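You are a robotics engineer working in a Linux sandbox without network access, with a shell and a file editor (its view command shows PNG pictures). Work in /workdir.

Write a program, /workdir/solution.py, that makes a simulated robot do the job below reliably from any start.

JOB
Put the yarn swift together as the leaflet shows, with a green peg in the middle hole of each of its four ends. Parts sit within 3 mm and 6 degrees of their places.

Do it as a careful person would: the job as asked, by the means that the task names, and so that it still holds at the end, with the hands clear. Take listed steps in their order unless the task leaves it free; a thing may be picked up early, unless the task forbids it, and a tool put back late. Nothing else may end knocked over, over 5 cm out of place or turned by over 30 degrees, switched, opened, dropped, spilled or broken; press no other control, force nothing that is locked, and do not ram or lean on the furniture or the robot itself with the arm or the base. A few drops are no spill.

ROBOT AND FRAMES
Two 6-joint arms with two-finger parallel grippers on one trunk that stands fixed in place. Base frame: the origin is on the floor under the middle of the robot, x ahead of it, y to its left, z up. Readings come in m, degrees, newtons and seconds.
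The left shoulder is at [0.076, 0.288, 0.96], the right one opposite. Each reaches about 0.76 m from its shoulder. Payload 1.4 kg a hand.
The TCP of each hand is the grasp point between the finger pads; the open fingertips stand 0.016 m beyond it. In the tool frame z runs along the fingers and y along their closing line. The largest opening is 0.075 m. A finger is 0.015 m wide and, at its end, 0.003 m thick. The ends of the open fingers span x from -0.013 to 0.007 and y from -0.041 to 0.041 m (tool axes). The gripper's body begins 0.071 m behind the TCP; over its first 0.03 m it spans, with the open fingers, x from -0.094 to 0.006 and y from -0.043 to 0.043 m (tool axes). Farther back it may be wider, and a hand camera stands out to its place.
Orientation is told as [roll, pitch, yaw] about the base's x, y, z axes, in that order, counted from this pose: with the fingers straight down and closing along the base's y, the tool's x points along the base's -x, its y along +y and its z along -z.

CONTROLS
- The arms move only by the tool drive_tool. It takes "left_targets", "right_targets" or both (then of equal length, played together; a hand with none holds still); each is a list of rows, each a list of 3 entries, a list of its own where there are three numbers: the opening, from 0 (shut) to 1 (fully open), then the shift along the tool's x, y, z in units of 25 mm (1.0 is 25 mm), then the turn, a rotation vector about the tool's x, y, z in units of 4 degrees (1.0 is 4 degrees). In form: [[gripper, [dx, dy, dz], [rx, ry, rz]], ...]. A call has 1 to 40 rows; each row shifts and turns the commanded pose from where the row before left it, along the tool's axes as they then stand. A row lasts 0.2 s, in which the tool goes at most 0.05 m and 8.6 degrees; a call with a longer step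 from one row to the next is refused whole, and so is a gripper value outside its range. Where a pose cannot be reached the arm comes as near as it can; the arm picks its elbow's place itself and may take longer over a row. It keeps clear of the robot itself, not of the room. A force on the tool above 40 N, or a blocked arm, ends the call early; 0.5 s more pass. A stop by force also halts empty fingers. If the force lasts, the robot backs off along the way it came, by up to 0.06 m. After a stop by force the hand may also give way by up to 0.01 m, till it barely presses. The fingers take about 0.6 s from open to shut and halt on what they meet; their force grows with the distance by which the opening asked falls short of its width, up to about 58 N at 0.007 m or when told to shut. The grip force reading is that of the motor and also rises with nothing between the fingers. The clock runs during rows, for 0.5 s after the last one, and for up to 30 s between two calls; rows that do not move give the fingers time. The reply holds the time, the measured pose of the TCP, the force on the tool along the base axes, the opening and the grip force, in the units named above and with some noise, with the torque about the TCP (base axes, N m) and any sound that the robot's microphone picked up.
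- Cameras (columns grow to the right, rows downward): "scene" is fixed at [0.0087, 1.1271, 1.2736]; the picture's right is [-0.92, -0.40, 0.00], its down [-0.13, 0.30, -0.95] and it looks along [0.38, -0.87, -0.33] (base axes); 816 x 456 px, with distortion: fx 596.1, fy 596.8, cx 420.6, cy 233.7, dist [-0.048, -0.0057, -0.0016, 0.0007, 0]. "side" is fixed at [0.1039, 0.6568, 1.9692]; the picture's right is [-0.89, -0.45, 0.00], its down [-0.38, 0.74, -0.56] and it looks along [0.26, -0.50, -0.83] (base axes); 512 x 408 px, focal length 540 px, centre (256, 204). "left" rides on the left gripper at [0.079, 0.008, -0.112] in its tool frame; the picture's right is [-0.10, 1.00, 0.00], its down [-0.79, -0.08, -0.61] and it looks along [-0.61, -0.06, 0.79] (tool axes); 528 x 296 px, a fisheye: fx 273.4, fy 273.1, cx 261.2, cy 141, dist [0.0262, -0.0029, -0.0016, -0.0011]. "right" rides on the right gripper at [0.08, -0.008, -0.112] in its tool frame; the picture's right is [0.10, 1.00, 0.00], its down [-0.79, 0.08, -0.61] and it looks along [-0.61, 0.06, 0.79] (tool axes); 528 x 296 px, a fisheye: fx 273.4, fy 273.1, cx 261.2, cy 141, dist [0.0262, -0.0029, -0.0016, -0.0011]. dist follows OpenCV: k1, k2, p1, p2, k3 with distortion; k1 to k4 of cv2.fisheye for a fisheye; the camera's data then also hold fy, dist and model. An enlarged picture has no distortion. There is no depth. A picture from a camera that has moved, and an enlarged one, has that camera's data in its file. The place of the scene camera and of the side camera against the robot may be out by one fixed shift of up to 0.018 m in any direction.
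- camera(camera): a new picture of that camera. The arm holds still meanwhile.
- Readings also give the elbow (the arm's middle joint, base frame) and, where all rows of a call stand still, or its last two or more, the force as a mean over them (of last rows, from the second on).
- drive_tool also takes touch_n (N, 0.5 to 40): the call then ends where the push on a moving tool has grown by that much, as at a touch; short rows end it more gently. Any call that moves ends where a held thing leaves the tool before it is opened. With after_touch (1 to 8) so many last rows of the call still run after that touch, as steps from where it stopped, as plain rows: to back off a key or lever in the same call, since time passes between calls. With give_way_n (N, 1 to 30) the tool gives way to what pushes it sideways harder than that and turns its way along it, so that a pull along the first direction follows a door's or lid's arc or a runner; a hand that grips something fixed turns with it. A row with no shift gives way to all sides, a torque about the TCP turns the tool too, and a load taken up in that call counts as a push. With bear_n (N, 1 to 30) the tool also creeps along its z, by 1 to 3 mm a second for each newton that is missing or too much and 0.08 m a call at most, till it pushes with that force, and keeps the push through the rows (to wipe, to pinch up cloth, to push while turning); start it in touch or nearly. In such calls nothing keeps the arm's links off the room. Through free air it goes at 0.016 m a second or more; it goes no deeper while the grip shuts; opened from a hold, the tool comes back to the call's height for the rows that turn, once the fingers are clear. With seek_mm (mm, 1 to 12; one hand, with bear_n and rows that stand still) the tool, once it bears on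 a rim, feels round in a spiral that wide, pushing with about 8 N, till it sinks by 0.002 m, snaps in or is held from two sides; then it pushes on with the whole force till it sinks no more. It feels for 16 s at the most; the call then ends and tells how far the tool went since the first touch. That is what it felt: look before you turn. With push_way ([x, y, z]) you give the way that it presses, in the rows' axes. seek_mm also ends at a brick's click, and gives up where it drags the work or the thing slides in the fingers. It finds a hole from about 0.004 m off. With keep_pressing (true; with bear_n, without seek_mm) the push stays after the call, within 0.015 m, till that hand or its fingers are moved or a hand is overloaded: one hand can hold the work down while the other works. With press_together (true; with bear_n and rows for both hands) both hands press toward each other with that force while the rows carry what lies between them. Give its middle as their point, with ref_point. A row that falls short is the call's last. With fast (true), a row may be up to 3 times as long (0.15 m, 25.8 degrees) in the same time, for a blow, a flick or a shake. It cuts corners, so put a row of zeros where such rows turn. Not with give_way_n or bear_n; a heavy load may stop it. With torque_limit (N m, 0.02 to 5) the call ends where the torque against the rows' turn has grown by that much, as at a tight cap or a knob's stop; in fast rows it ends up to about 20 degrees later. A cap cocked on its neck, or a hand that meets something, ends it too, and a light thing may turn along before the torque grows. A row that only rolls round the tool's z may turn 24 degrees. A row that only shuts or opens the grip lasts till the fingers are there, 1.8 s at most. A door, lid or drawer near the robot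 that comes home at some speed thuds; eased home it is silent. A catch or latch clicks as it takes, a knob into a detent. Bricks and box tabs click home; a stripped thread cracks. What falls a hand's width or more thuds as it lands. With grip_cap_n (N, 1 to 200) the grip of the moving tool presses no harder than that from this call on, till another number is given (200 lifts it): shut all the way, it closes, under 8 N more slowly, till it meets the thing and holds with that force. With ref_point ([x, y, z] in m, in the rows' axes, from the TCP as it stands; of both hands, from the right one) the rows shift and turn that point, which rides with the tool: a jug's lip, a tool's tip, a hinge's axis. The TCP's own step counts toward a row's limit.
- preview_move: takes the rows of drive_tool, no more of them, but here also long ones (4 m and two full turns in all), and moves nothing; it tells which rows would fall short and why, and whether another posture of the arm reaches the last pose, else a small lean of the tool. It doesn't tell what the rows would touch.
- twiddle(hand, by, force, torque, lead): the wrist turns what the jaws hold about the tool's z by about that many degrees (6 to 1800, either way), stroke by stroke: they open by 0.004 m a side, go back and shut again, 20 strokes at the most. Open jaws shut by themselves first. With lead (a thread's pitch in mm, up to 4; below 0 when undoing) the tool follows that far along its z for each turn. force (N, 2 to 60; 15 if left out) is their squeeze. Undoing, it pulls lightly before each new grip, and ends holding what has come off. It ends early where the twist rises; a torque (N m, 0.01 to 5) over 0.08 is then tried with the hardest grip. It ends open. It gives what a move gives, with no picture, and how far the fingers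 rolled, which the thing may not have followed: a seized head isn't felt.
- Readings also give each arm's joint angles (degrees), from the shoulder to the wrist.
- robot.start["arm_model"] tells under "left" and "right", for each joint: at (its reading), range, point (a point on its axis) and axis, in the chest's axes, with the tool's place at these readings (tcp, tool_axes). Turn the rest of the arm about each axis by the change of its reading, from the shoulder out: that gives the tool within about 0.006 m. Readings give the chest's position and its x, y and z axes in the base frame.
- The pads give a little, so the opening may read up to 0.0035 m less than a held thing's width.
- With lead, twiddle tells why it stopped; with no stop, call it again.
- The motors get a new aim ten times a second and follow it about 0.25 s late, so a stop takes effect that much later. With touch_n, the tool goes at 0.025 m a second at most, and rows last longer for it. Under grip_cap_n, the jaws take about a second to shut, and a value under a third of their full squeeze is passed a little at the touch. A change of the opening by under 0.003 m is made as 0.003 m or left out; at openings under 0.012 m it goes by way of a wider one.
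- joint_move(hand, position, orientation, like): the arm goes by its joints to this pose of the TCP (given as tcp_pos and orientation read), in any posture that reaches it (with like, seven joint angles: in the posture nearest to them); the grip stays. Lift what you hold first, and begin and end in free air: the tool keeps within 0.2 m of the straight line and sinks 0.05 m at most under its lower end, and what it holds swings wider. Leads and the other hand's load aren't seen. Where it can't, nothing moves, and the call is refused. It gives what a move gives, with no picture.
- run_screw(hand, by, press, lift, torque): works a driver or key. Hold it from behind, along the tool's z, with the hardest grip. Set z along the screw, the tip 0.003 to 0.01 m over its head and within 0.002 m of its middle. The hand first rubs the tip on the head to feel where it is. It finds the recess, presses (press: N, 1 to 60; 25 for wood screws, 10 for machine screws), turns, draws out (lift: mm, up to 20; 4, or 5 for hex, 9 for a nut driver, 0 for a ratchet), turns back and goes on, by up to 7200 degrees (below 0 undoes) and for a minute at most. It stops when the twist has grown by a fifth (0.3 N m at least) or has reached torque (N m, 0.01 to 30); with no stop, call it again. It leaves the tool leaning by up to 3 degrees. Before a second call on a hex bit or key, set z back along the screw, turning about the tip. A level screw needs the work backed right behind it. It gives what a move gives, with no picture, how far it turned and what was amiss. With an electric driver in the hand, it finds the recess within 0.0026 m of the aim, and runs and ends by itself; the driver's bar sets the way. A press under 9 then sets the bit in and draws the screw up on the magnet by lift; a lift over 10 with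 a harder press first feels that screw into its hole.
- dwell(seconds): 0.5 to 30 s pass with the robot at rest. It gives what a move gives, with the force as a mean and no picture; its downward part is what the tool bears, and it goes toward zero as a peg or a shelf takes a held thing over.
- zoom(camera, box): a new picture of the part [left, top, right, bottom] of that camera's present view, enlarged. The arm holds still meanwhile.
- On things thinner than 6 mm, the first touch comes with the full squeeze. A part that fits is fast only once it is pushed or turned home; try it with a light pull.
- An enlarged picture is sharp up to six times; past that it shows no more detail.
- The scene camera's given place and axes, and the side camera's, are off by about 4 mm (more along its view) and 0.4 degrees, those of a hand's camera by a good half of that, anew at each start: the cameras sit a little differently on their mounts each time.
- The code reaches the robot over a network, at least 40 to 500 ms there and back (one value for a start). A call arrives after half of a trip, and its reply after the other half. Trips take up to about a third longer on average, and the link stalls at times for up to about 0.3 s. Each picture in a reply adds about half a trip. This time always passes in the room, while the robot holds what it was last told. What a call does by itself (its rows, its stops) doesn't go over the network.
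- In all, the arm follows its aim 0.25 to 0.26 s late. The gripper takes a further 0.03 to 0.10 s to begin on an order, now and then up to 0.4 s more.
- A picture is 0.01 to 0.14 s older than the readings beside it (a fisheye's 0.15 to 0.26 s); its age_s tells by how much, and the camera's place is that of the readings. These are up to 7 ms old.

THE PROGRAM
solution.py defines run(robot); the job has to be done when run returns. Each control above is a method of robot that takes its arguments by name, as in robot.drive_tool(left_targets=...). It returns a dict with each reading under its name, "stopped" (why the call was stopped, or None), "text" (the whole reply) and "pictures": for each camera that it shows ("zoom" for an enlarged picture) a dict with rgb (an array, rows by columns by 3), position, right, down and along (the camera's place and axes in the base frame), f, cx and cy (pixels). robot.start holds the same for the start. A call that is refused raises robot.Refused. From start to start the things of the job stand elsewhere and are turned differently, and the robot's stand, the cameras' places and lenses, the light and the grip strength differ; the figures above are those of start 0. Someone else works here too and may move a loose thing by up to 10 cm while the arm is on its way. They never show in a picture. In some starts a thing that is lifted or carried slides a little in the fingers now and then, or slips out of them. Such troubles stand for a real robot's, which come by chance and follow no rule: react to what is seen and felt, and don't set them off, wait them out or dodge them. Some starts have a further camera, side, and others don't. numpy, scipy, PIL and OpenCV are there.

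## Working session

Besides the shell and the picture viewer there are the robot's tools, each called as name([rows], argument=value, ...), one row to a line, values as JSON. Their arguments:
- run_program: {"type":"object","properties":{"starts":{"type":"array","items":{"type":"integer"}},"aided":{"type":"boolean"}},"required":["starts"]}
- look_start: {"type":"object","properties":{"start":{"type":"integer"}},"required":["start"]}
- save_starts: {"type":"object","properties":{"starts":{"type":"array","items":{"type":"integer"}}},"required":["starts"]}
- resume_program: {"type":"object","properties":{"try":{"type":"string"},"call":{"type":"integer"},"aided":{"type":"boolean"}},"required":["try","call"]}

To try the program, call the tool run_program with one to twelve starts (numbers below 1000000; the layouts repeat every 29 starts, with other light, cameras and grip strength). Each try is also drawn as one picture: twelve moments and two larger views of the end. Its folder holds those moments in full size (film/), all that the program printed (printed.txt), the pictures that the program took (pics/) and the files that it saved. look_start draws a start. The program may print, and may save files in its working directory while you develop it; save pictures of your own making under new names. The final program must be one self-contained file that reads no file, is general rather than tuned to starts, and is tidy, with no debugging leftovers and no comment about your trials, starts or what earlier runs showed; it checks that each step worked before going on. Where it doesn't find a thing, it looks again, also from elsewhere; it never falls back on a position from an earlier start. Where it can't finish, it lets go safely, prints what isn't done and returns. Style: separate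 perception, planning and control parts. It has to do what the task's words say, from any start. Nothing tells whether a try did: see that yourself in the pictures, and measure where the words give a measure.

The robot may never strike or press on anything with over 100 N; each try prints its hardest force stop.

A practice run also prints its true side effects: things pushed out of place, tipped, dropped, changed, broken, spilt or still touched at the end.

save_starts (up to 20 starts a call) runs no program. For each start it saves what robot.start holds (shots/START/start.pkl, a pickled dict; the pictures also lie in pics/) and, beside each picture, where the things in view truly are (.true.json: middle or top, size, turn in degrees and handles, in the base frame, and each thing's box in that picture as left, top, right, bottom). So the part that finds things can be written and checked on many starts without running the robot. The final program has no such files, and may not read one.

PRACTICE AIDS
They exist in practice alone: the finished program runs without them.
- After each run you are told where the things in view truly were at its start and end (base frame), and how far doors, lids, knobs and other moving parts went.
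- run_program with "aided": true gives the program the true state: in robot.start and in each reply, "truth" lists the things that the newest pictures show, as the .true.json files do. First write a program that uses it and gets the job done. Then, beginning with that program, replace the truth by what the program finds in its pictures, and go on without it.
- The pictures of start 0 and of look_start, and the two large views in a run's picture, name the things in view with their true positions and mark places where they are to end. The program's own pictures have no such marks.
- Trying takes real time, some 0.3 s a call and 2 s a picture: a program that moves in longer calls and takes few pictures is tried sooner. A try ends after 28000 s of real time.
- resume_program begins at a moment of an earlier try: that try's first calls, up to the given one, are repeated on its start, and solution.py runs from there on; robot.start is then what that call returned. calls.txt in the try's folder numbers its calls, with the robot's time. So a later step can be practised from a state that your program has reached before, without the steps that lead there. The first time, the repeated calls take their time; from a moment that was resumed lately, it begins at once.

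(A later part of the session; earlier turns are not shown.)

```bash
cd /workdir && cat src/b_perception.py
```

```text
# ======================================================================================
# Perception
# ======================================================================================

GRIPPER_GREY = 0.25     # the fingers' brightness where the table's is 1
MAP_STEP = 0.002
MAP_X, MAP_Y = np.arange(0.15, 0.95, MAP_STEP), np.arange(-0.75, 0.75, MAP_STEP)


def ramp(values, zero, one):
    return np.clip((values - zero) / (one - zero), 0, 1)


def likeness(rgb, colour):
    """How much each white-balanced pixel looks like the colour class, from 0 to 1."""
    logs = np.log(np.maximum(rgb, 0) + 0.01)
    red, blue, light = logs[..., 0] - logs[..., 1], logs[..., 2] - logs[..., 1], rgb[..., 1]
    if colour == WOOD:
        return ramp(blue, -0.1, -0.25) * ramp(red, -0.1, 0.03) * ramp(red + 0.35 * blue, 0.2, 0.12) \
            * ramp(light, 0.2, 0.35)
    if colour == DARK:
        return ramp(red, 0.05, 0.18) * ramp(red + 0.35 * blue, 0.04, 0.11) * ramp(light, 0.8, 0.55)
    if colour == GREEN:
        return ramp(red, -0.15, -0.35) * ramp(blue, -0.03, -0.15)
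    if colour == SLATE:
        return ramp(blue - red, -0.2, -0.05) * ramp(red, -0.35, -0.2) * ramp(light, 0.8, 0.6)
    grey = ramp(np.hypot(red, blue), 0.22, 0.12)
    return grey * ramp(light, 0.25, 0.5) if colour == WHITE else grey * ramp(light, 1.0, 0.5)


def likenesses(rgb, colours):
    """The likeness of each column of pixels to its own colour class."""
    like = np.zeros(rgb.shape[:2])
    for colour in set(colours):
        like[:, colours == colour] = likeness(rgb[:, colours == colour], colour)
    return like


def whiteness(rgb):
    """Like the white class, but only where it is well lit."""
    return likeness(rgb, WHITE) * ramp(rgb[..., 1], 0.55, 0.9)


def camera_pose(shot):
    axes = np.array([shot["right"], shot["down"], shot["along"]]).T
    left, _, right = np.linalg.svd(axes)
    return rigid(left @ right, shot["position"])


class Picture:
    """An enlarged, distortion-free picture of a hand camera, placed in the room."""

    def __init__(self, shot, mount, tool, doubt, opening, gains=None):
        self.tool, self.pose, self.doubt = tool, tool @ mount, doubt
        self.focal, self.centre = shot["f"], np.array([shot["cx"], shot["cy"]]) - 0.5
        raw = cv2.GaussianBlur(shot["rgb"].astype(np.float32), (0, 0), 0.6)
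        self.size = np.array(raw.shape[1::-1])
        gripper = np.zeros(raw.shape[:2], np.uint8)
        for hull in gripper_hulls(opening):
            outline = np.clip(self.project(carry(tool, hull))[0], -1e5, 1e5)
            cv2.fillConvexPoly(gripper, cv2.convexHull(outline.round().astype(np.int32)), 1)
        self.gains = self._white_balance(raw, gripper) if gains is None else gains
        self.rgb = raw * self.gains
        margin = 2 * int(0.012 * self.focal) + 1
        self.clear = 1.0 - cv2.dilate(gripper, np.ones((margin, margin), np.uint8)).astype(np.float32)

    @staticmethod
    def _white_balance(raw, gripper):
        """Gains that make the grey fingers neutral and the brightest wide grey surface 1."""
        fingers = raw[cv2.erode(gripper, np.ones((25, 25), np.uint8)) > 0]
        fingers = fingers[fingers[:, 1] <= np.percentile(fingers[:, 1], 70)]
        gains = GRIPPER_GREY / np.median(fingers, axis=0)
        seen = (raw * gains)[(gripper == 0) & (whiteness(raw * gains) > 0.5)]
        if len(seen) > 0.1 * gripper.size:
            gains = gains / np.percentile(seen[:, 1], 70)
        return gains.astype(np.float32)

    @property
    def eye(self):
        return self.pose[:3, 3]

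    def moved(self, motion):
        other = copy.copy(self)
        other.tool, other.pose = motion @ self.tool, motion @ self.pose
        return other

    def project(self, points):
        """Pixels and depths of points of the room."""
        local = (points - self.eye) @ self.pose[:3, :3]
        depth = local[..., 2]
        return local[..., :2] / np.maximum(depth, 0.005)[..., None] * self.focal + self.centre, depth

    def remoteness(self, point):
        """How far a point seems to shift over the table for each radian that the camera errs."""
        sight = self.eye - point
        return sight @ sight / max(sight[2], 0.001)

    def sample(self, image, pixels):
        pixels = pixels.astype(np.float32)
        return cv2.remap(image, pixels[..., 0], pixels[..., 1], cv2.INTER_LINEAR)

    def shows(self, points, border=2.0):
        pixels, depth = self.project(points)
        inside = (depth > 0.02) & np.all((pixels > border) & (pixels < self.size - 1 - border), axis=-1)
        return inside & (self.sample(self.clear, pixels[None])[0] > 0.99)

    def from_above(self, image, height):
        """The image laid on the level plane at this height, and where the plane is in view."""
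        x, y = np.meshgrid(MAP_X, MAP_Y, indexing="ij")
        pixels, depth = self.project(np.stack([x, y, np.full_like(x, height)], axis=-1))
        seen = (self.sample(self.clear, pixels) > 0.99) & (depth > 0.02)
        return self.sample(image.astype(np.float32), pixels), seen.astype(np.float32)


@dataclass
class Item:
    """A part at a pose; spread tells how far it may be from there."""
    shape: Shape
    pose: np.ndarray
    spread: np.ndarray = field(default_factory=lambda: spread(5, 3, 2, 4))
    held: bool = False
    pivot: np.ndarray = field(default_factory=lambda: np.zeros(3))  # the point that it would turn about
    support: float = 0.0    # the share of its outline that the picture bears out
    merit: float = 0.0      # edge points borne out around its middle, less those that are not
    seen: int = 0           # outline points in view
    remoteness: float = 0.0     # of the view that it was seen in
    leaning: np.ndarray = None  # the further step, in its own axes, that the picture alone asks for
    doubt: np.ndarray = None    # the covariance of that step

    @property
    def place(self):
        return self.pose[:3, 3]

    @property
    def found(self):
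        return self.seen >= 25 and self.support >= 0.55

    def moved(self, motion):
        return replace(self, pose=motion @ self.pose)


def visible_edges(picture, item, scene):
    """The item's edge samples that the picture should show, with a flag for outline edges."""
    eye = carry(inverse(item.pose), picture.eye)
    edges = item.shape.outline(eye)
    sight = unit(eye - edges["point"])
    one, other = (edges["face"] * sight).sum(axis=1), (edges["other_face"] * sight).sum(axis=1)
    outline = (one * other < 0) & ~edges["hole"]
    keep = np.where(edges["hole"], one > 0.15, outline | (np.minimum(one, other) > 0.3))
    keep &= picture.shows(carry(item.pose, edges["point"]))
    edges, outline = edges[keep], outline[keep]
    lifted = edges["point"] + 0.0002 * (edges["face"] + edges["other_face"])
    lifted[edges["hole"]] += 0.002 * edges["face"][edges["hole"]]
    keep = np.ones(len(edges), bool)
    for body in scene:
        local = inverse(body.pose)
        keep &= ~body.shape.hides(carry(local @ item.pose, lifted), carry(local, picture.eye))
    return edges[keep], outline[keep]


def edge_frames(picture, pose, edges):
    """Each edge sample's pixel, its direction there, and the outward direction across it."""
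    points, rotation = carry(pose, edges["point"]), pose[:3, :3]
    pixels = picture.project(points)[0]
    along = unit(picture.project(points + 1e-4 * edges["tangent"] @ rotation.T)[0] - pixels)
    outward = np.where(edges["hole"][:, None], edges["other_face"], edges["face"] + edges["other_face"])
    lean = picture.project(points + 1e-4 * outward @ rotation.T)[0] - pixels
    across = along[:, ::-1] * (1, -1)
    return pixels, along, across * np.where((across * lean).sum(axis=1) < 0, -1, 1)[:, None]


def slide(picture, items, scene, reach=0.024):
    """How well the items' outlines show at best, and the motion over the table that brings them there."""
    samples = []
    for item in items:
        edges, outline = visible_edges(picture, item, scene)
        edges = edges[(outline | edges["hole"]) & (edges["colour"] == item.shape.colour)]
        samples.append((edges, carry(item.pose, edges["point"]), edge_frames(picture, item.pose, edges)[2]))
    edges, points, across = (np.concatenate(part) for part in zip(*samples))
    if len(edges) < 10:
        return 0.0, np.eye(4)
    edges, points, across = (part[::1 + len(part) // 120] for part in (edges, points, across))
    steps = np.arange(-reach, reach + 0.001, 0.002)
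    shifts = np.array(list(itertools.product(steps, steps, [0.0])))
    best = (-1.0, None)
    for yaw in np.arange(-6, 6.1, 1.5) if items[0].shape.boxes else [0.0]:
        turned = swayed(items[0].place, np.radians([0, 0, 0, 0, 0, yaw]))
        pixels = picture.project(carry(turned, points) + shifts[:, None])[0]
        inner, outer = (picture.sample(picture.rgb, pixels + way * across) for way in (-2.5, 2.5))
        lighter = inner.mean(axis=2) - outer.mean(axis=2)
        contrast = np.linalg.norm(inner - outer, axis=2) / (0.15 + np.minimum(inner, outer).mean(axis=2))
        kind = np.where(edges["hole"], lighter > 0, 1.3 - likenesses(outer, edges["colour"]))
        score = np.sqrt(np.minimum(contrast, 0.4)) * kind * likenesses(inner, edges["colour"])
        score = (score * picture.sample(picture.clear, pixels)).mean(axis=1)
        score *= 1 - 0.15 * np.linalg.norm(shifts, axis=1) / reach - 0.01 * abs(yaw)
        if score.max() > best[0]:
            best = score.max(), shift(*shifts[score.argmax()]) @ turned
    return best


@dataclass
class Match:
    """Edge samples of a part, each with the picture's edge that was found for it."""
    edges: np.ndarray
    outline: np.ndarray     # whether the sample is on the part's outline
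    targets: np.ndarray     # pixels
    across: np.ndarray
    valid: np.ndarray
    likeness: np.ndarray    # of the pixels on the part's side
    contrast: np.ndarray


def match_edges(picture, pose, edges, outline, reach):
    """For each edge sample, the best fitting image edge within reach pixels across it."""
    pixels, along, across = edge_frames(picture, pose, edges)
    steps = np.arange(-reach - 2, reach + 2.01, 0.5)
    track = pixels[:, None] + steps[:, None] * across[:, None]
    colours = sum(picture.sample(picture.rgb, track + side * along[:, None]) for side in (-1, 0, 1)) / 3
    clear = picture.sample(picture.clear, track) > 0.99
    like = likenesses(colours.swapaxes(0, 1), edges["colour"]).T
    slope = np.linalg.norm(colours[:, 2:] - colours[:, :-2], axis=2)[:, 2:-2]
    light = colours.mean(axis=2)
    inner, outer = like[:, :-8], like[:, 8:]
    darker = light[:, :-8] - light[:, 8:]
    kind = np.where(outline[:, None], 1.15 - outer, 0.3)
    kind = np.where(edges["hole"][:, None], darker > 0, kind) * (inner + 0.05)
    here = slope[:, 1:-1]
    contrast = here / (0.15 + np.minimum(light[:, :-8], light[:, 8:]))
    peak = (here >= slope[:, :-2]) & (here >= slope[:, 2:]) & (contrast > 0.035) & clear[:, 4:-4]
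    score = peak * np.sqrt(contrast) * kind * np.exp(-(steps[4:-4] / reach)**2)
    best, rows = score.argmax(axis=1), np.arange(len(edges))
    before, at, after = (slope[rows, best + k] for k in range(3))
    offset = steps[best + 4] + 0.25 * (before - after) / np.minimum(before - 2 * at + after, -1e-9)
    valid = (score[rows, best] > 0) & (abs(offset) < reach + 1)
    targets = pixels + np.where(valid, offset, 0)[:, None] * across
    return Match(edges, outline, targets, across, valid, inner[rows, best], contrast[rows, best])


def edge_equations(picture, points, match):
    """Pixel misses, and how they change as each point moves through the room."""
    (pixels, depth), targets, across = picture.project(points), match.targets, match.across
    slant = (pixels - picture.centre) / picture.focal
    gradient = np.c_[across, -(across * slant).sum(axis=1)] * (picture.focal / depth)[:, None]
    return ((pixels - targets) * across).sum(axis=1), gradient @ picture.pose[:3, :3].T


def lever(pose, points, gradient):
    return np.c_[gradient @ pose[:3, :3], np.cross(points - pose[:3, 3], gradient) @ pose[:3, :3]]


def shared_errors(match, points):
    """Ways in which many edge samples err alike, one to a column, each at its usual size in pixels.

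    Blur and shadow shift whole edges, above all those on the table, and a peg's flats alter its girth.
    """
    edges = match.edges
    kinds = edges["kind"][:, None] == np.unique(edges["kind"])
    on_table = points[:, 2] < TABLE + 0.002
    girth = (edges["colour"] == GREEN) & (abs(edges["tangent"][:, 2]) > 0.9)
    return np.c_[kinds * np.where(on_table, 0.6, 0.25)[:, None], 0.25 * match.outline, girth]


def fit(picture, items, others=()):
    """Moves the camera and the items, each within its doubt, until their edges match.

    Others only hide things. Returns the corrected picture and the moved items.
    """
    prior = block_diag(np.linalg.inv(picture.doubt), *[np.diag(item.spread**-2) for item in items])
    state = np.zeros(len(prior))

    def placed():
        sway = swayed(picture.tool[:3, 3], state[:6])
        return picture.moved(sway), [
            replace(item, pose=(sway if item.held else np.eye(4)) @ item.pose @ swayed(item.pivot, own),
                    support=0.0, seen=0)
            for item, own in zip(items, state[6:].reshape(-1, 6))]

    widest = np.array([np.clip(1.6 * item.spread[2 * item.held], 0.004 * (not item.held), 0.02) * picture.focal
                       / np.linalg.norm(item.place - picture.eye) for item in items]).clip(3, 40)
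    for radii in np.round(np.vstack([widest, np.geomspace(widest, 2, 6), np.full(len(items), 2)])):
        view, current = placed()
        matches, evidence = {}, {}
        for k, item in enumerate(current):
            edges, outline = visible_edges(view, item, current + list(others))
            if len(edges):
                matches[k] = match_edges(view, item.pose, edges, outline, radii[k])
        for _ in range(3):
            normal, pull = prior.copy(), -prior @ state
            for k, match in matches.items():
                points = carry(current[k].pose, match.edges["point"])
                miss, gradient = edge_equations(view, points, match)
                rows = np.c_[lever(shift(*view.tool[:3, 3]), points, gradient) * (0 if items[k].held else -1),
                             lever(current[k].pose @ shift(*items[k].pivot), points, gradient)]
                scale = max(0.5, radii[k] / 4)
                weight = match.valid / (1 + (miss / scale)**2)**1.5 / (4 * scale**2)
                shared = shared_errors(match, points)
                felt = shared.T * weight
                weighted = rows.T * weight - (felt @ rows).T @ np.linalg.solve(felt @ shared + np.eye(len(felt)), felt)
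                columns = np.r_[:6, 6 * k + 6:6 * k + 12]
                normal[np.ix_(columns, columns)] += weighted @ rows
                pull[columns] -= weighted @ miss
                evidence[k] = weighted[6:] @ rows[:, 6:], -weighted[6:] @ miss
< truncated lines 303-449 >
...lf.boards())
        if item.shape is BOARD:
            rest, lean = TABLE + BOARD_SIZE[2], 0.4
        elif item.shape is DISC:
            rest, lean = TABLE + on_board * BOARD_SIZE[2] + DISC_HEIGHT / 2, 0.3
        elif item.shape.boxes:
            rest, lean = TABLE + on_board * RAIL_TOP + BAR_HEIGHT / 2, 0.1
        else:
            rest, lean = TABLE + SOCKET_TOP, 1.2
        yaw = 3 if item.shape.boxes else 0.01
        if name in self.built:
            rocks = name not in STAND and "upper arm" in self.built
            return Item(item.shape, self.place_of(name), spread(3, 0.4, max(lean, 1.0 * rocks), yaw))
        if lean_of(item.pose) < 2.5 and abs(z - rest) < 0.005:
            return Item(item.shape, level(x, y, rest, yaw_of(item.pose)), spread(5, 0.4, lean, yaw))
        return Item(item.shape, item.pose, spread(5, 3, (1, 2) if item.shape.boxes else 3, yaw))

    def update(self, items, unsure=()):
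        """Remembers the items; hidden parts of the swift follow those that were seen."""
        self.things.update(items)
        on_pin = {name: items[name] for name in self.built if name in items and name not in (*PEGS, *unsure)}
        if not on_pin:
            return

        def turned(names):
            turns = [wrap(yaw_of(on_pin[name].pose) - yaw_of(self.place_of(name)), 180)
                     for name in names if name in on_pin]
            return np.mean(turns) if turns else 0.0

        weights = [item.pose[:2, :2] @ np.linalg.inv(item.doubt)[:2, :2] @ item.pose[:2, :2].T
                   for item in on_pin.values()]
        centre = np.linalg.solve(sum(weights), sum(w @ item.place[:2] for w, item in zip(weights, on_pin.values())))
        self.swift = level(*centre, self.swift[2, 3], yaw_of(self.swift) + turned(FEET))
        self.spin += turned(ARMS)
        self.arrange(set(self.built) - set(items))

    def arrange(self, names):
        for name in names:
            self.things[name] = replace(self.things[name], pose=self.place_of(name))


class Reckoning:
    """A Kalman filter over both arms' errors and the things' places (x, y and yaw).

    A thing seen from two postures shows how the arm errs, and that in turn corrects the places
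    of all the things that this arm has seen.
    """
    ARM_DOUBT = np.array([0.5, 0.8, 0.8, 4, 2, 4, 2.5, 2.5, 2.5, 25, 25, 25, 1, 1, 1, 0.3, 0.2, 0.2])
    TIP_DOUBT = 0.004       # the readings are much truer in position than in orientation
    PLANAR = [0, 1, 5]
    UNKNOWN, RESTLESS = spread(100, 0, 0, 30)[PLANAR], spread(0.7, 0, 0, 0.3)[PLANAR]

    def __init__(self, arms, scene):
        self.arms, self.scene = arms, scene
        self.joints = {arm.side: np.zeros(6) for arm in arms}
        blocks = {arm.side: self._arm_doubt(arm) for arm in arms}
        blocks.update(dict.fromkeys(SHAPES, np.diag(self.UNKNOWN**2)))
        self.covariance = block_diag(*blocks.values())
        ends = np.cumsum([len(block) for block in blocks.values()])
        self.slots = {name: np.arange(end - len(blocks[name]), end) for name, end in zip(blocks, ends)}

    def _arm_doubt(self, arm):
        doubt = np.diag(self.ARM_DOUBT**2)
        slope = arm.sensitivity(shift(*ARM_ROOT[arm.side] + (0.38, 0, -0.1)) @ pointing(10))[:3]
        gain = doubt @ slope.T @ np.linalg.inv(slope @ doubt @ slope.T + self.TIP_DOUBT**2 * np.eye(3))
        return doubt - gain @ slope @ doubt

    def _fade(self, slots, kept, sizes):
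        self.covariance[slots] *= kept
        self.covariance[:, slots] *= kept
        self.covariance[slots, slots] += np.square(sizes)

    def forget(self, name):
        self._fade(self.slots[name], 0.0, self.UNKNOWN)

    def expect(self, arm, read):
        """The tool's likely true pose at a new reading, and the covariance of that."""
        joints, slots = joints_of(arm.side, read)[0], self.slots[arm.side]
        kept = 0.98 * np.exp(-np.linalg.norm(joints - self.joints[arm.side]) / 60)
        sway = self.ARM_DOUBT[arm.SWAY] * (1 + (arm.joint_errors(read)[2] / 12)**2)
        self._fade(slots[arm.SWAY], kept, sway * np.sqrt(1 - kept**2))
        arm.errors[arm.SWAY] *= kept
        self.joints[arm.side] = joints
        slope = arm.sensitivity(read)
        doubt = slope @ self.covariance[np.ix_(slots, slots)] @ slope.T
        return arm.true_pose(read), doubt + np.diag(spread(0.1, 0.1, 0.01, 0.01)**2)

    def learn(self, arm, read, tool, items, guesses):
        """Takes in items as a picture with the tool at this pose shows them, and as they were expected."""
        guesses = dict(guesses)
        for name, item in sorted(items.items(), key=lambda pair: pair[1].remoteness):
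            built = name in self.scene.built
            if item.held or built and name in PEGS:
                continue
            mark = "base" if built else name
            self._fade(self.slots[mark], 1.0, self.RESTLESS)
            for moved in (False, True):
                if moved:
                    self.forget(mark)
                seen = item.moved(arm.true_pose(read) @ inverse(tool))
                change = self._update(*self._surprise(arm, read, mark, seen, guesses[name], built and name in ARMS))
                if change is not None:
                    self._apply(change, guesses)
                    break

    def _surprise(self, arm, read, mark, seen, guess, spins):
        """How the thing as seen differs from the guess: the difference, its slope and its noise."""
        axes = block_diag(seen.pose[:3, :3], seen.pose[:3, :3])
        loose = guess.spread.copy()
        loose[self.PLANAR] = 0.0005, 0.0005, 0.003 if seen.shape.boxes and not spins else 1.0
        lever = np.eye(6)
        lever[:3, 3:] = np.cross(np.eye(3), seen.place - arm.true_pose(read)[:3, 3]).T
        slope = np.zeros((6, len(self.covariance)))
        slope[:, self.slots[arm.side]] = -lever @ arm.sensitivity(read)
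        slope[self.PLANAR, self.slots[mark]] = 1.0
        return (sway_between(guess.pose, seen.pose) + axes @ seen.leaning, slope,
                axes @ (seen.doubt + np.diag(loose**2)) @ axes.T)

    def _update(self, surprise, slope, noise):
        """The change that explains the surprise, or None if that is beyond belief."""
        weight = np.linalg.inv(slope @ self.covariance @ slope.T + noise)
        if surprise @ weight @ surprise > 25:
            return None
        gain = self.covariance @ slope.T @ weight
        self.covariance -= gain @ slope @ self.covariance
        self.covariance = (self.covariance + self.covariance.T) / 2
        return gain @ surprise

    def _apply(self, change, guesses):
        def motion(mark, pivot):
            x, y, yaw = change[self.slots[mark]]
            return swayed(pivot, (x, y, 0, 0, 0, yaw))

        scene = self.scene
        for arm in self.arms:
            arm.errors += change[self.slots[arm.side]]
        swift = motion("base", scene.swift[:3, 3]) if scene.built else None
        for things in (scene.things, guesses):
            for name, item in things.items():
                things[name] = item.moved(swift if name in scene.built else motion(name, item.place))
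        if scene.built:
            scene.swift = swift @ scene.swift


class Sighting:
    """What one picture shows: the items found in it, and its camera as corrected by them."""

    def __init__(self, picture, scene):
        self.picture, self.scene, self.items = picture, scene, {}

    def _cover(self, names):
        things = {**self.scene.things, **self.items}
        return [item for name, item in things.items() if name not in names and item.shape is not BOARD]

    def _accept(self, picture, items):
        motion = picture.pose @ inverse(self.picture.pose)
        self.items = {**{name: item.moved(motion) for name, item in self.items.items()}, **items}
        self.picture = picture

    def in_view(self, item):
        return self.picture.shows(carry(item.pose, item.shape.edges["point"])).mean()

    def confirm(self, guesses, unsure=()):
        """Fits the guesses together and keeps those that the picture bears out."""
        guesses = {name: item for name, item in guesses.items() if self.in_view(item) > 0.1}
        swift = [name for name in self.scene.built if name in guesses]
        loose = [[name] for name, item in guesses.items()
                 if name not in swift and not item.held and item.shape is not BOARD]
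        guesses.update({name: self._better_hold(name, item) for name, item in guesses.items() if item.held})
        for group in [swift] * bool(swift) + loose:
            others = self._cover(guesses) + [item for name, item in guesses.items() if name not in group]
            guesses.update(zip(group, self._better_start([guesses[name] for name in group], others)))
        for name in set(unsure) & set(guesses):
            guess, others = guesses[name], self._cover(guesses) + [guesses[other] for other in guesses if other != name]
            wide = replace(guess, spread=guess.spread * (3, 3, 2, 2, 2, 2))
            starts = [wide.moved(shift(z=height)) for height in (0.0, 0.006, 0.012)]
            guesses[name] = self._best_of(guess, starts, others)
        while guesses:
            picture, items = fit(self.picture, list(guesses.values()), self._cover(guesses))
            found = {name: item for name, item in zip(guesses, items) if item.found}
            if len(found) == len(guesses):
                return self._accept(picture, found)
            guesses = {name: guesses[name] for name in found}

    def _better_start(self, guesses, others):
        """The guesses as they are, or shifted over the table together if that fits better."""
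        motion = slide(self.picture, guesses, guesses + others)[1]
        slid = [guess.moved(motion) for guess in guesses]
        distance, angle = apart(guesses[0].pose, slid[0].pose)
        if distance < 0.003 and angle < 1:
            return guesses

        def borne_out(start):
            items = fit(self.picture, start, others)[1]
            return sum(item.support * item.seen for item in items) / (10 + sum(item.seen for item in items))

        return max(guesses, slid, key=borne_out)

    def _better_hold(self, name, guess):
        """The guess at a held part, allowing for it to have pivoted or slid between the fingers."""
        tool, others = self.picture.tool, self._cover([name])
        loose = replace(guess, spread=guess.spread * (2, 2, 4, 2, 2, 2))
        starts = [loose.moved(shift(z=-sink) @ tool @ turn("y", pivot) @ inverse(tool))
                  for pivot in (0, 4, -4, 8, -8, 13, -13, 19, -19, 26, -26) for sink in (0.0, 0.006, 0.012)]
        return self._best_of(guess, starts, others)

    def _best_of(self, guess, starts, others):
        """The guess, at the pose of the first fit that is well borne out, or else of the best."""
        best = guess
        for start in [guess, *starts]:
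            best = max(best, fit(self.picture, [start], others)[1][0], key=lambda item: item.support * item.found)
            if best.support > 0.78:
                break
        return replace(guess, pose=best.pose)

    def find_swift(self):
        """Puts the scene's swift where the picture shows it, however it was shifted or its arms spun."""
        scene = self.scene
        stand, rotor = ([name for name in scene.built if (name in STAND) == low] for low in (True, False))

        def best_motion(names, centres, widest, reach):
            items, pivot = [scene.expected(name) for name in names], scene.swift[:3, 3]
            trials = []
            for centre, yaw in itertools.product(centres, np.arange(-widest, widest + 1, 12)):
                jump = swayed(pivot, (*centre[:2] - pivot[:2], 0, 0, 0, np.radians(yaw)))
                moved = [item.moved(jump) for item in items]
                score, motion = slide(self.picture, moved, moved + self._cover(names), reach)
                trials.append((score * (1 - abs(yaw) / 900), motion @ jump))
            return max(trials, key=lambda trial: trial[0])[1]

        top = scene.things[(rotor or stand)[0]]
        likely = spot_slabs(self.picture, likeness(self.picture.rgb, top.shape.colour),
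                            2 * top.shape.bounds()[1][0], BAR_WIDTH, top.place[2] + BAR_HEIGHT / 2)
        centres = [pose[:3, 3] for pose in [scene.swift, *likely]
                   if np.linalg.norm((pose - scene.swift)[:2, 3]) < 0.16
                   and all(np.linalg.norm(pose[:2, 3] - item.place[:2]) > 0.03 for item in self._cover(scene.built)
                           if not item.held)]
        scene.swift = best_motion(rotor or stand, centres, 180 if set(rotor) & set(PEGS) else 84, 0.012) @ scene.swift
        scene.arrange(scene.built)
        if rotor:
            scene.swift, scene.spin = scene.swift @ turn("z", scene.spin), 0.0
            yaw = yaw_of(best_motion(stand, [scene.swift[:3, 3]], 84, 0.002))
            scene.swift, scene.spin = scene.swift @ turn("z", yaw), -yaw
            scene.arrange(scene.built)

    def is_twin(self, name, item):
        """Whether the middle of this bar looks more like that of its look-alike."""
        if item.shape not in TWINS:
            return False
        twin = Item(TWINS[item.shape], item.pose, spread(1, 1, 0.3, 0.3))
        own = replace(twin, shape=item.shape)
        merits = [fit(self.picture, [guess], self._cover([name]))[1][0].merit for guess in (own, twin)]
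        return merits[1] >= merits[0]

    def in_line(self, first, second):
        """Whether one of two things hides the other's middle."""
        return any(front.shape.hides(carry(inverse(front.pose) @ back.pose, [np.mean(back.shape.bounds(), axis=0)]),
                                     carry(inverse(front.pose), self.picture.eye))[0]
                   for front, back in ((first, second), (second, first)))

    def discover(self, name):
        """Searches the whole picture for a thing; returns whether it is there."""
        shape, trials = SHAPES[name], []
        taken = [item for other, item in {**self.scene.things, **self.items}.items()
                 if other != name and item.shape.colour == shape.colour]
        for guess in spot(self.picture, shape):
            gap = 0.15 if shape is BOARD else 0.025
            if all(np.linalg.norm(guess.place[:2] - other.place[:2]) > gap for other in taken):
                trial = copy.copy(self)
                trial.confirm({name: guess})
                item = trial.items.get(name)
                if trial.picture is not self.picture and trial.in_view(item) > 0.7 \
                        and trial.picture.shows(item.place[None])[0] and not trial.is_twin(name, item) \
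                        and not any(trial.in_line(item, other) for other in taken):
                    trials.append(trial)
        if trials:
            best = max(trials, key=lambda trial: trial.items[name].support)
            self.picture, self.items = best.picture, best.items
        return bool(trials)
```

```bash
cd /workdir && sed -n 300,452p src/b_perception.py
```

```text
                normal[np.ix_(columns, columns)] += weighted @ rows
                pull[columns] -= weighted @ miss
                evidence[k] = weighted[6:] @ rows[:, 6:], -weighted[6:] @ miss
            state = state + np.linalg.solve(normal, pull)
            view, current = placed()
    view.doubt = np.linalg.inv(normal)[:6, :6]
    for k, (information, pull) in evidence.items():
        current[k].doubt = np.linalg.inv(information + np.diag(spread(50, 50, 30, 30)**-2))
        current[k].leaning = current[k].doubt @ pull
        judge(view, current[k], matches[k])
    return view, current


def judge(picture, item, match):
    """Notes how well the picture bears the item out, by its weaker kind of edges."""
    edges = match.edges
    near = match.valid & (abs(edge_equations(picture, carry(item.pose, edges["point"]), match)[0]) < 1.2)
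    coloured = match.likeness > 0.25
    good = near & (coloured | (match.contrast > 0.12) | (edges["colour"] == STEEL))
    telling = match.outline | edges["hole"]
    lengthwise = abs(edges["tangent"][:, np.subtract(*item.shape.bounds()).argmin()]) > 0.9999
    shares = [good[group].mean() for group in (telling & lengthwise, telling & ~lengthwise) if group.sum() >= 8]
    item.support = (0.7 * min(shares, default=0.0) + 0.3 * max(shares, default=0.0)) \
        * ramp((good & coloured).sum() / max(good.sum(), 1), 0.05, 0.3)
    item.seen = int(telling.sum())
    item.remoteness = picture.remoteness(item.place)
    middle = abs(edges["point"][:, 0]) < 0.021
    item.merit = (good & middle).sum() - 2.0 * (telling & middle & ~good).sum()


def peaks(score, threshold, gap, count):
    """Map cells of the best scores, at least gap apart."""
    score, found = score.copy(), []
    while len(found) < count and score.max() > threshold:
        i, j = np.unravel_index(score.argmax(), score.shape)
        found.append((i, j))
        cv2.circle(score, (int(j), int(i)), int(gap / MAP_STEP), -1.0, -1)
    return found


def spot_slabs(picture, like, length, width, height, count=4):
    """Level poses at which a rectangle of this likeness and size may lie, best first."""
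    like, seen = picture.from_above(like, height)
    evidence = cv2.resize((2 * like - 1) * seen, None, fx=0.5, fy=0.5, interpolation=cv2.INTER_AREA)
    rows, columns = evidence.shape
    side = int(np.hypot(rows, columns)) + 1
    inner = [int(size / MAP_STEP / 4) * 2 + 1 for size in (length, width)]
    outer = [inner[0] + 10, inner[1] + 6]
    best, best_yaw = np.full(evidence.shape, -1, np.float32), np.zeros(evidence.shape)
    for yaw in range(-90, 90, 3):
        warp = cv2.getRotationMatrix2D((columns / 2, rows / 2), -yaw, 1)
        warp[:, 2] += (side / 2 - columns / 2, side / 2 - rows / 2)
        turned = cv2.warpAffine(evidence, warp, (side, side))
        core, whole = (cv2.boxFilter(turned, -1, tuple(size[::-1]), normalize=False) for size in (inner, outer))
        ring = np.prod(outer) - np.prod(inner)
        score = 0.6 * core / np.prod(inner) - 0.4 * (whole - core) / ring
        score = cv2.warpAffine(score, warp, (columns, rows), flags=cv2.INTER_LINEAR | cv2.WARP_INVERSE_MAP)
        best_yaw[score > best], best = yaw, np.maximum(score, best)
    best = cv2.resize(best, None, fx=2, fy=2, interpolation=cv2.INTER_CUBIC)
    return [level(MAP_X[i], MAP_Y[j], height, best_yaw[i // 2, j // 2])
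            for i, j in peaks(best, 0.35, max(0.03, width), count)]


def spot_discs(picture, height, count=4):
    """Level poses at which a white ring with a dark hole may lie, best first."""
    light, seen = picture.from_above(np.log(picture.rgb[..., 1] + 0.05), height)
    white = picture.from_above(whiteness(picture.rgb), height)[0]
    radius = np.hypot(*np.mgrid[-18:19, -18:19]) * MAP_STEP

    def mean(image, near, far):
        kernel = ((radius >= near) & (radius <= far)).astype(np.float32)
        return cv2.filter2D(image, -1, kernel / kernel.sum())

    face = mean(light, 0.009, 0.019)
    blotchy = np.sqrt(np.maximum(mean(light**2, 0.009, 0.019) - face**2, 0))
    score = np.minimum(face - mean(light, 0, 0.003), 0.5) + np.minimum(face - mean(light, 0.027, 0.034), 0.3)
    score = (score - 3 * blotchy) * (mean(white * seen, 0.009, 0.019) > 0.8) * seen
    return [level(MAP_X[i], MAP_Y[j], height) for i, j in peaks(score, 0.12, 0.03, count)]


def spot_pegs(picture, height, count=6):
    """Poses at which a peg may stand with its shoulder at this height, best first."""
    green = likeness(picture.rgb, GREEN)

    def layer(z):
        like, seen = picture.from_above(green, height + z)
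        return cv2.blur((2 * like - 1) * seen, (5, 5))

    body = np.mean([layer(z) for z in np.linspace(0.005, PEG_LENGTH - 0.005, 6)], axis=0)
    ends = np.mean([layer(z) for z in (-0.022, -0.014, PEG_LENGTH + 0.014)], axis=0)
    return [level(MAP_X[i], MAP_Y[j], height) for i, j in peaks(0.7 * body - 0.3 * ends, 0.55, 0.04, count)]


def spot(picture, shape):
    """Guesses at where things of this shape are in the picture."""
    if shape is BOARD:
        like = np.max([likeness(picture.rgb, colour) for colour in (SLATE, WOOD, DARK, GREEN)], axis=0)
        return [Item(shape, pose, spread(30, 3, 0.6, 8))
                for pose in spot_slabs(picture, like, *BOARD_SIZE[:2], TABLE + BOARD_SIZE[2], count=3)]
    if shape is DISC:
        return [Item(shape, raised(pose, -DISC_HEIGHT / 2), spread(3, 4, 4, 0.01))
                for pose in spot_discs(picture, TABLE + 0.016)]
    if shape is SEATED_PEG:
        return [Item(shape, pose, spread(4, 2, 1, 0.01)) for pose in spot_pegs(picture, TABLE + SOCKET_TOP)]
    length = 2 * shape.bounds()[1][0]
    return [Item(shape, raised(pose, -0.005), spread(6, 8, (0.5, 2), 6))
            for pose in spot_slabs(picture, likeness(picture.rgb, shape.colour), length, BAR_WIDTH, TABLE + 0.022)]


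PEGS = ("first peg", "second peg", "third peg", "fourth peg")
BOARDS = ("one board", "other board")
FEET, ARMS = ("base", "cross foot"), ("lower arm", "upper arm")
STAND = (*FEET, "disc")
SHAPES = {**dict.fromkeys(BOARDS, BOARD), "base": BASE, "cross foot": FOOT, "lower arm": LOWER_ARM,
          "upper arm": UPPER_ARM_BAR, **dict.fromkeys(PEGS, SEATED_PEG), "disc": DISC}
TWINS = {BASE: FOOT, FOOT: BASE, LOWER_ARM: UPPER_ARM_BAR, UPPER_ARM_BAR: LOWER_ARM}


class Scene:
    """Where the things were last seen."""

    def __init__(self):
        self.things = {}
        self.built = {}     # the parts of the swift so far, each with its place on the base
        self.swift = None   # the base's pose, as all the parts on its pin tell it
        self.spin = 0.0     # how far the arms have turned on the pin

    def besides(self, *names):
        return [item for name, item in self.things.items() if name not in names]

    def boards(self):
        return [self.things[name] for name in BOARDS if name in self.things]

    def obstacles(self, *names):
        """The things but these, and the room that the seated pegs would sweep if the arms turned."""
        pegs = [self.place_of(name) for name in PEGS if name in self.built]
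        sweep = [Item(PEGS_SWEEP, level(*self.swift[:2, 3], pose[2, 3])) for pose in pegs[:1]]
        return self.besides(*names) + sweep

    def place_of(self, name):
        return self.swift @ turn("z", 0.0 if name in STAND else self.spin) @ self.built[name]

    def expected(self, name):
        """The thing as remembered; set exactly level if it seems to rest as it should."""
        item = self.things[name]
        if item.held:
            return item
        x, y, z = item.place
        on_board = any(board.shape.distance(carry(inverse(board.pose), [(x, y, TABLE + 0.003)]))[0] < 0
                       for board in self.boards())
        if item.shape is BOARD:
            rest, lean = TABLE + BOARD_SIZE[2], 0.4
        elif item.shape is DISC:
```

```bash
cd /workdir && cat src/c_planning.py src/d_control.py
```

```text
# ======================================================================================
# Planning
# ======================================================================================

SIDES = {"left": 1, "right": -1}
PEG_HOLE = HOLE_OFFSETS[1]
DISC_SEAT = (BAR_HEIGHT + DISC_HEIGHT) / 2
ARM_SEAT = BAR_HEIGHT + DISC_HEIGHT
SHIFTING_COST = 15.0    # what it takes to be worth moving the base before building on it


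@dataclass
class Grip:
    """A way to hold a part."""
    tool: np.ndarray    # the tool's pose in the part's frame
    width: float
    opening: float      # of the fingers on the way to the part and away from it
    depth: float        # how far the fingertips reach down past the part's top
    cost: float


@dataclass
class Transfer:
    """How one hand takes a part, turned by spin about its axis, and sets it down again."""
    side: str
    grip: Grip
    spin: float
    seat_spin: float
    cost: float


def grip_at(x, tip_height, tilt):
    """The tool pose whose lowest fingertip corner is at this height."""
    drop = 0.016 * np.cos(np.radians(tilt)) + 0.005 * np.sin(np.radians(tilt))
    return shift(x, 0, tip_height + drop) @ pointing(tilt)


def grips_for(shape):
    """The grips that suit a part, and the turns about its axis that leave it the same."""
    if shape is DISC:
        return [Grip(grip_at(-0.012 * np.sin(np.radians(tilt)) - 0.002, -0.0035, tilt), 2 * DISC_RADIUS, 0.066,
                     0.01, (tilt / 12)**2) for tilt in (5, 15, 25, 35, 42)], range(0, 360, 15)
    if shape.colour == GREEN:
        return [Grip(grip_at(0.0, PEG_LENGTH - depth, tilt), 2 * PEG_RADIUS, 0.04, depth,
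                     ((tilt - 15) / 10)**2 + 100 * (0.05 - depth))
                for tilt in (10, 20, 28, 35, 42) for depth in (0.05, 0.03)], range(0, 360, 15)
    return [Grip(grip_at(-offset, -0.0045, tilt), BAR_WIDTH, 0.052, 0.014,
                 ((tilt - 15) / 9)**2 + 700 * (offset - 0.048))
            for tilt in (5, 15, 25, 35) for offset in (0.048, 0.065)], (0, 180)


def nearest_gap(points, things):
    return min([item.shape.distance(carry(inverse(item.pose), points)).min() for item in things], default=1.0)


def reach_cost(margin):
    return np.where(margin > 2, np.maximum(38 - margin, 0)**2 / 30, np.inf)


def crowding_cost(tool, opening, things):
    fingers, body = (carry(tool, points) for points in gripper_points(opening))
    raised_things = [item for item in things if item.shape is not BOARD]
    gap = min(nearest_gap(fingers, raised_things), nearest_gap(body, things) - 0.005,
              body[:, 2].min() - TABLE - 0.005)
    return 2000 * max(0.0, 0.012 - gap) if gap > 0 else 100 - 5000 * gap


def best_spin(arm, poses, grip, spins, things):
    """The cheapest way to have the tool at a part in the first pose, and go on to the others: cost and spin."""
    tools = np.array([[pose @ turn("z", spin) @ grip.tool for spin in spins] for pose in poses])
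    costs = reach_cost(np.minimum(arm.margin(tools), arm.margin(raised(tools, 0.05))).min(axis=0))
    costs = costs + 0.02 * abs(arm.read_joints(tools[0])[0][:, 5])
    best = (np.inf, 0.0)
    for k in np.argsort(costs):
        if costs[k] < best[0]:
            best = min(best, (costs[k] + crowding_cost(tools[0, k], grip.opening, things), spins[k]))
    return best


def plan_transfer(arms, item, seats, things):
    """The easiest way for one hand to bring the item to the first seat and on to the others, or None."""
    grips, spins = grips_for(item.shape)
    plans = []
    for arm, grip in itertools.product(arms, grips):
        (take, spin), (put, seat_spin) = (best_spin(arm, poses, grip, spins, things) for poses in ([item.pose], seats))
        plans.append(Transfer(arm.side, grip, spin, seat_spin, take + put + grip.cost))
    best = min(plans, key=lambda plan: plan.cost)
    return best if np.isfinite(best.cost) else None


def footprint(half_length, step=0.02):
    """Points around a bar that lies along x."""
    xs = np.linspace(-half_length, half_length, round(2 * half_length / step) + 1)
    return np.array([(x, y, 0) for x in xs for y in (-BAR_WIDTH / 2, BAR_WIDTH / 2)])


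def site_costs(sites, bar_arm, peg_arm, boards, loose):
    """What it would cost to build the swift with its base at each of these poses."""
    def cheapest(arm, seats, shape, spins):
        costs = [reach_cost(arm.margin(raised(seats @ turn("z", spin) @ grip.tool, 0.04))) + grip.cost
                 for grip in grips_for(shape)[0] for spin in spins]
        return np.min(costs, axis=0)

    costs = sum(2 * cheapest(bar_arm, sites @ level(0, 0, ARM_SEAT, yaw), FOOT, (0, 180)) for yaw in (0, 90))
    for yaw in range(0, 360, 90):
        holes = (sites @ turn("z", yaw) @ shift(PEG_HOLE, 0, ARM_SEAT + BAR_HEIGHT / 2))[:, :3, 3]
        away = holes - ARM_ROOT[peg_arm.side]
        seats = np.tile(np.eye(4), (len(sites), 1, 1))
        seats[:, :3, 3] = holes
        seats[:, :3, :3] = Rotation.from_rotvec(np.outer(np.arctan2(away[:, 1], away[:, 0]), UP)).as_matrix()
        costs = costs + cheapest(peg_arm, seats, PEG, (0,))
    bar = footprint(FOOT_LENGTH / 2)
    cross = np.r_[bar, carry(turn("z", 90), bar)]
    feet = (cross @ sites[:, :3, :3].transpose(0, 2, 1) + sites[:, None, :3, 3]).reshape(-1, 3)
    gaps = [np.ones(len(feet))]
    for item in boards + loose:
        feet[:, 2] = item.place[2] - 0.002 * (item.shape is BOARD)
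        gaps.append(item.shape.distance(carry(inverse(item.pose), feet)) - 0.02 * (item.shape is DISC))
    gap = np.min(gaps, axis=0).reshape(len(sites), -1).min(axis=1)
    return costs + np.where(gap > 0.012, 1000 * np.maximum(0.03 - gap, 0), np.inf)


def plan_site(arms, scene):
    """Where to build: the base's own pose, or a pose between the boards that suits both arms."""
    base, boards = scene.things["base"], scene.boards()
    loose = scene.besides("base", *BOARDS)
    bar_arm, peg_arm = sorted(arms, key=lambda arm: -SIDES[arm.side] * scene.things["cross foot"].place[1])
    rim = np.concatenate([carry(board.pose, board.shape.edges["point"]) for board in boards])
    table = cv2.convexHull(rim[:, :2].astype(np.float32))
    sites = np.array([level(x, y, TABLE + BAR_HEIGHT / 2, yaw)
                      for x in np.arange(0.3, 0.66, 0.015) for y in np.arange(-0.27, 0.28, 0.015)
                      if cv2.pointPolygonTest(table, (x, y), True) > 0.115 for yaw in range(0, 180, 15)])
    costs = site_costs(np.r_[base.pose[None], sites], bar_arm, peg_arm, boards, loose)
    best = (costs[0], None)
    for k in np.argsort(costs[1:])[:40]:
        if costs[k + 1] + SHIFTING_COST < best[0]:
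            transfer = plan_transfer(arms, base, [sites[k]], scene.besides("base"))
            if transfer:
                best = min(best, (costs[k + 1] + SHIFTING_COST + 0.2 * transfer.cost, k), key=lambda pair: pair[0])
    return base.pose if best[1] is None else sites[best[1]]


def overview(arm, point, swing=0.0, distance=0.45):
    """A tool pose from which the hand's camera has the surroundings of the point in clear view."""
    away = np.subtract(point[:2], ARM_ROOT[arm.side][:2])
    yaw = np.degrees(np.arctan2(away[1], away[0])) + swing
    poses = np.array([level(*point[:2], TABLE + 0.04, yaw) @ pointing(tilt) @ turn("y", -13) @ shift(z=-distance)
                      @ turn("y", 13) @ shift(-0.079, 0, 0.112) for tilt in (10, 0, 20, -10, 30, 40, 50)])
    return poses[np.argmax(np.minimum(arm.margin(poses), 15))]


def blend(side, start, end, shares):
    """Poses on the straight line between two, turning as the joints would."""
    first, last = joints_of(side, np.array([start, end]))[0]
    poses = [forward(side, first + share * (last - first)) for share in shares]
    return [rigid(pose[:3, :3], start[:3, 3] + share * (end - start)[:3, 3]) for pose, share in zip(poses, shares)]


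def plan_route(arm, start, goal, opening, load, things):
    """Waypoints to the goal: straight if the way is free, else as little higher as needed."""
    points = np.concatenate([*gripper_points(opening), load])

    def gap(poses):
        return nearest_gap(np.concatenate([carry(pose, points) for pose in poses]), things)

    needed = min(0.018, 0.9 * gap([start]), 0.9 * gap([goal]))
    for lift in np.arange(0.0, 0.2, 0.02):
        height = min(start[2, 3], goal[2, 3]) + lift
        first, last = (raised(pose, max(0.0, height - pose[2, 3])) for pose in (start, goal))
        if gap(blend(arm.side, first, last, np.linspace(0, 1, 25))) >= needed:
            break
    return [first, last, goal]


# ======================================================================================
# Control
# ======================================================================================

ROW_SHIFT, ROW_TURN, ROWS_PER_CALL = 0.025, 4.0, 40
LARGEST_LAG = spread(12, 25, 3, 3)
WIDE_VIEW = np.radians([-41, -31, 41, 31])


class Mishap(Exception):
    """A step went wrong in a way that calls for a fresh look and another go."""


class SwiftLost(Mishap):
    """The swift is not where it was last seen."""


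class Hand:
    """One arm with its gripper and camera; all poses are true ones, as far as they are known."""

    def __init__(self, robot, side):
        self.robot, self.side, self.arm = robot, side, ArmModel(side)
        self._note(robot.start)
        shot = robot.start["pictures"][side]
        self.focal, self.centre, self.size = shot["f"], (shot["cx"], shot["cy"]), shot["rgb"].shape[1::-1]
        self.mount = self.told_mount = inverse(self.read) @ camera_pose(shot)
        self.aim, self.order = self.read, min(1.0, self.opening / FULL_OPENING)
        self.lag, self.gains = np.zeros(6), None

    def _note(self, reply):
        angles = reply[f"{self.side}_orientation"]
        self.read = rigid(Rotation.from_euler("xyz", angles, degrees=True).as_matrix() @ FINGERS_DOWN,
                          reply[f"{self.side}_tcp_pos"])
        self.opening = reply[f"{self.side}_gripper_width"]

    @property
    def pose(self):
        return self.arm.true_pose(self.read)

    def _drive(self, aims, **options):
        """Sends the commanded pose through the aims."""
        aims = [self.aim, *aims, aims[-1]]
        steps = [untwist(inverse(first) @ second) for first, second in zip(aims, aims[1:])]
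        rows = [[self.order, (step[:3] / ROW_SHIFT).tolist(), (np.degrees(step[3:]) / ROW_TURN).tolist()]
                for step in steps]
        for first in range(0, len(rows), ROWS_PER_CALL):
            reply = self.robot.drive_tool(**{f"{self.side}_targets": rows[first:first + ROWS_PER_CALL]}, **options)
            self._note(reply)
            if reply["stopped"]:
                self.aim = self.read
                raise Mishap(f"the {self.side} hand was stopped ({reply['stopped']})")
        self.aim = aims[-1]

    def _glide(self, waypoints, pace):
        """Rows' aims through the waypoints, easing in and out of each leg.

        The arm strays from its readings where the joints' errors change quickly, so it goes slowly there.
        """
        aims, start, shares = [], self.aim, np.linspace(0, 1, 9)
        for end in waypoints:
            poses = blend(self.side, start, end, shares)
            joints, errors = joints_of(self.side, np.array(poses))[0], [self.arm.joint_errors(pose) for pose in poses]
            steps = np.c_[np.array([apart(*pair) for pair in zip(poses, poses[1:])]) / (pace, 4),
                          np.diff(joints, axis=0) / 4.5, np.diff(errors, axis=0) / 0.6]
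            rows = np.r_[0, np.cumsum(abs(steps).max(axis=1))]
            count = int(np.ceil(rows[-1] - 0.01))
            eased = rows[-1] * (1 - np.cos(np.pi * np.arange(1, count) / max(count, 1))) / 2
            aims += blend(self.side, start, end, np.interp(eased, rows, shares)) + [end] * (count > 0)
            start = end
        return aims or [start]

    def move(self, *waypoints, pace=0.025):
        """Goes through free air; ends within a few millimetres of the last waypoint."""
        for _ in range(2):
            self._drive(self._glide([self.arm.read_pose(pose) for pose in waypoints], pace))
            if np.all(abs(sway_between(self.read, self.aim)) < LARGEST_LAG):
                return
            self.aim, waypoints = self.read, waypoints[-1:]     # the robot has cut a row short

    def nudge(self, *waypoints, pace=0.008, touching=False):
        """Goes through poses nearby, making up for what the arm trails its command by in free air."""
        if not touching:
            self.lag = np.clip(sway_between(self.read, self.aim), -2 * LARGEST_LAG, 2 * LARGEST_LAG)
        goals = [self.arm.read_pose(pose) for pose in waypoints]
        self._drive(self._glide([swayed(goal[:3, 3], self.lag) @ goal for goal in goals], pace))

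    def give(self, point):
        """The motion by which the soft arm yields to one newton that pushes up at the point."""
        joints, tip = joints_of(self.side, self.read)[0], self.pose[:3, 3]
        slopes = np.array([sway_between(self.read, forward(self.side, joints + 0.01 * step)) for step in np.eye(6)])
        slopes /= np.radians(0.01)
        return slopes.T @ (slopes @ np.r_[UP, np.cross(point - tip, UP)] / JOINT_STIFFNESS)

    def press(self, point, force):
        """Pushes straight down at the point with about this force, and lets up again."""
        low = swayed(self.aim[:3, 3], -force * self.give(point)) @ self.aim
        self._drive(blend(self.side, self.aim, low, [0.2, 0.4, 0.6, 0.8, 1, 1, 1, 0.6, 0.3, 0]))

    def stir(self, radius):
        """Circles sideways about the present aim, to free a part that rests on a rim."""
        angles = np.radians(np.arange(0, 481, 40))
        self._drive([shift(radius * np.cos(angle), radius * np.sin(angle)) @ self.aim for angle in angles] + [self.aim])

    def set_opening(self, opening):
        self.order = opening / FULL_OPENING
        self._drive([self.aim] * 3)

    def wait(self, seconds):
        self._note(self.robot.dwell(seconds=seconds))

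    def view_of(self, points):
        """The angles, left, top, right and bottom, within which the camera sees the points."""
        local = carry(inverse(self.pose @ self.mount), points)
        angles = unit(local[:, :2]) * np.arctan2(np.hypot(local[:, 0], local[:, 1]), local[:, 2])[:, None]
        return np.r_[angles.min(axis=0) - 0.05, angles.max(axis=0) + 0.05]

    def picture(self, reckoning, view):
        box = np.clip(view * self.focal + np.tile(self.centre, 2), 0, np.tile(self.size, 2))
        shot = self.robot.zoom(camera=self.side, box=[int(edge) for edge in box])["pictures"]["zoom"]
        self.read = camera_pose(shot) @ inverse(self.told_mount)
        picture = Picture(shot, self.mount, *reckoning.expect(self.arm, self.read), self.opening, self.gains)
        self.gains = picture.gains
        return picture

    def recentre(self, offset):
        """Takes in that the camera shows the middle of the jaws this far along the tool's y."""
        self.mount = shift(y=-offset) @ self.mount
        self.arm.errors[self.arm.TOOL] += (0, 1000 * offset, 0)
```

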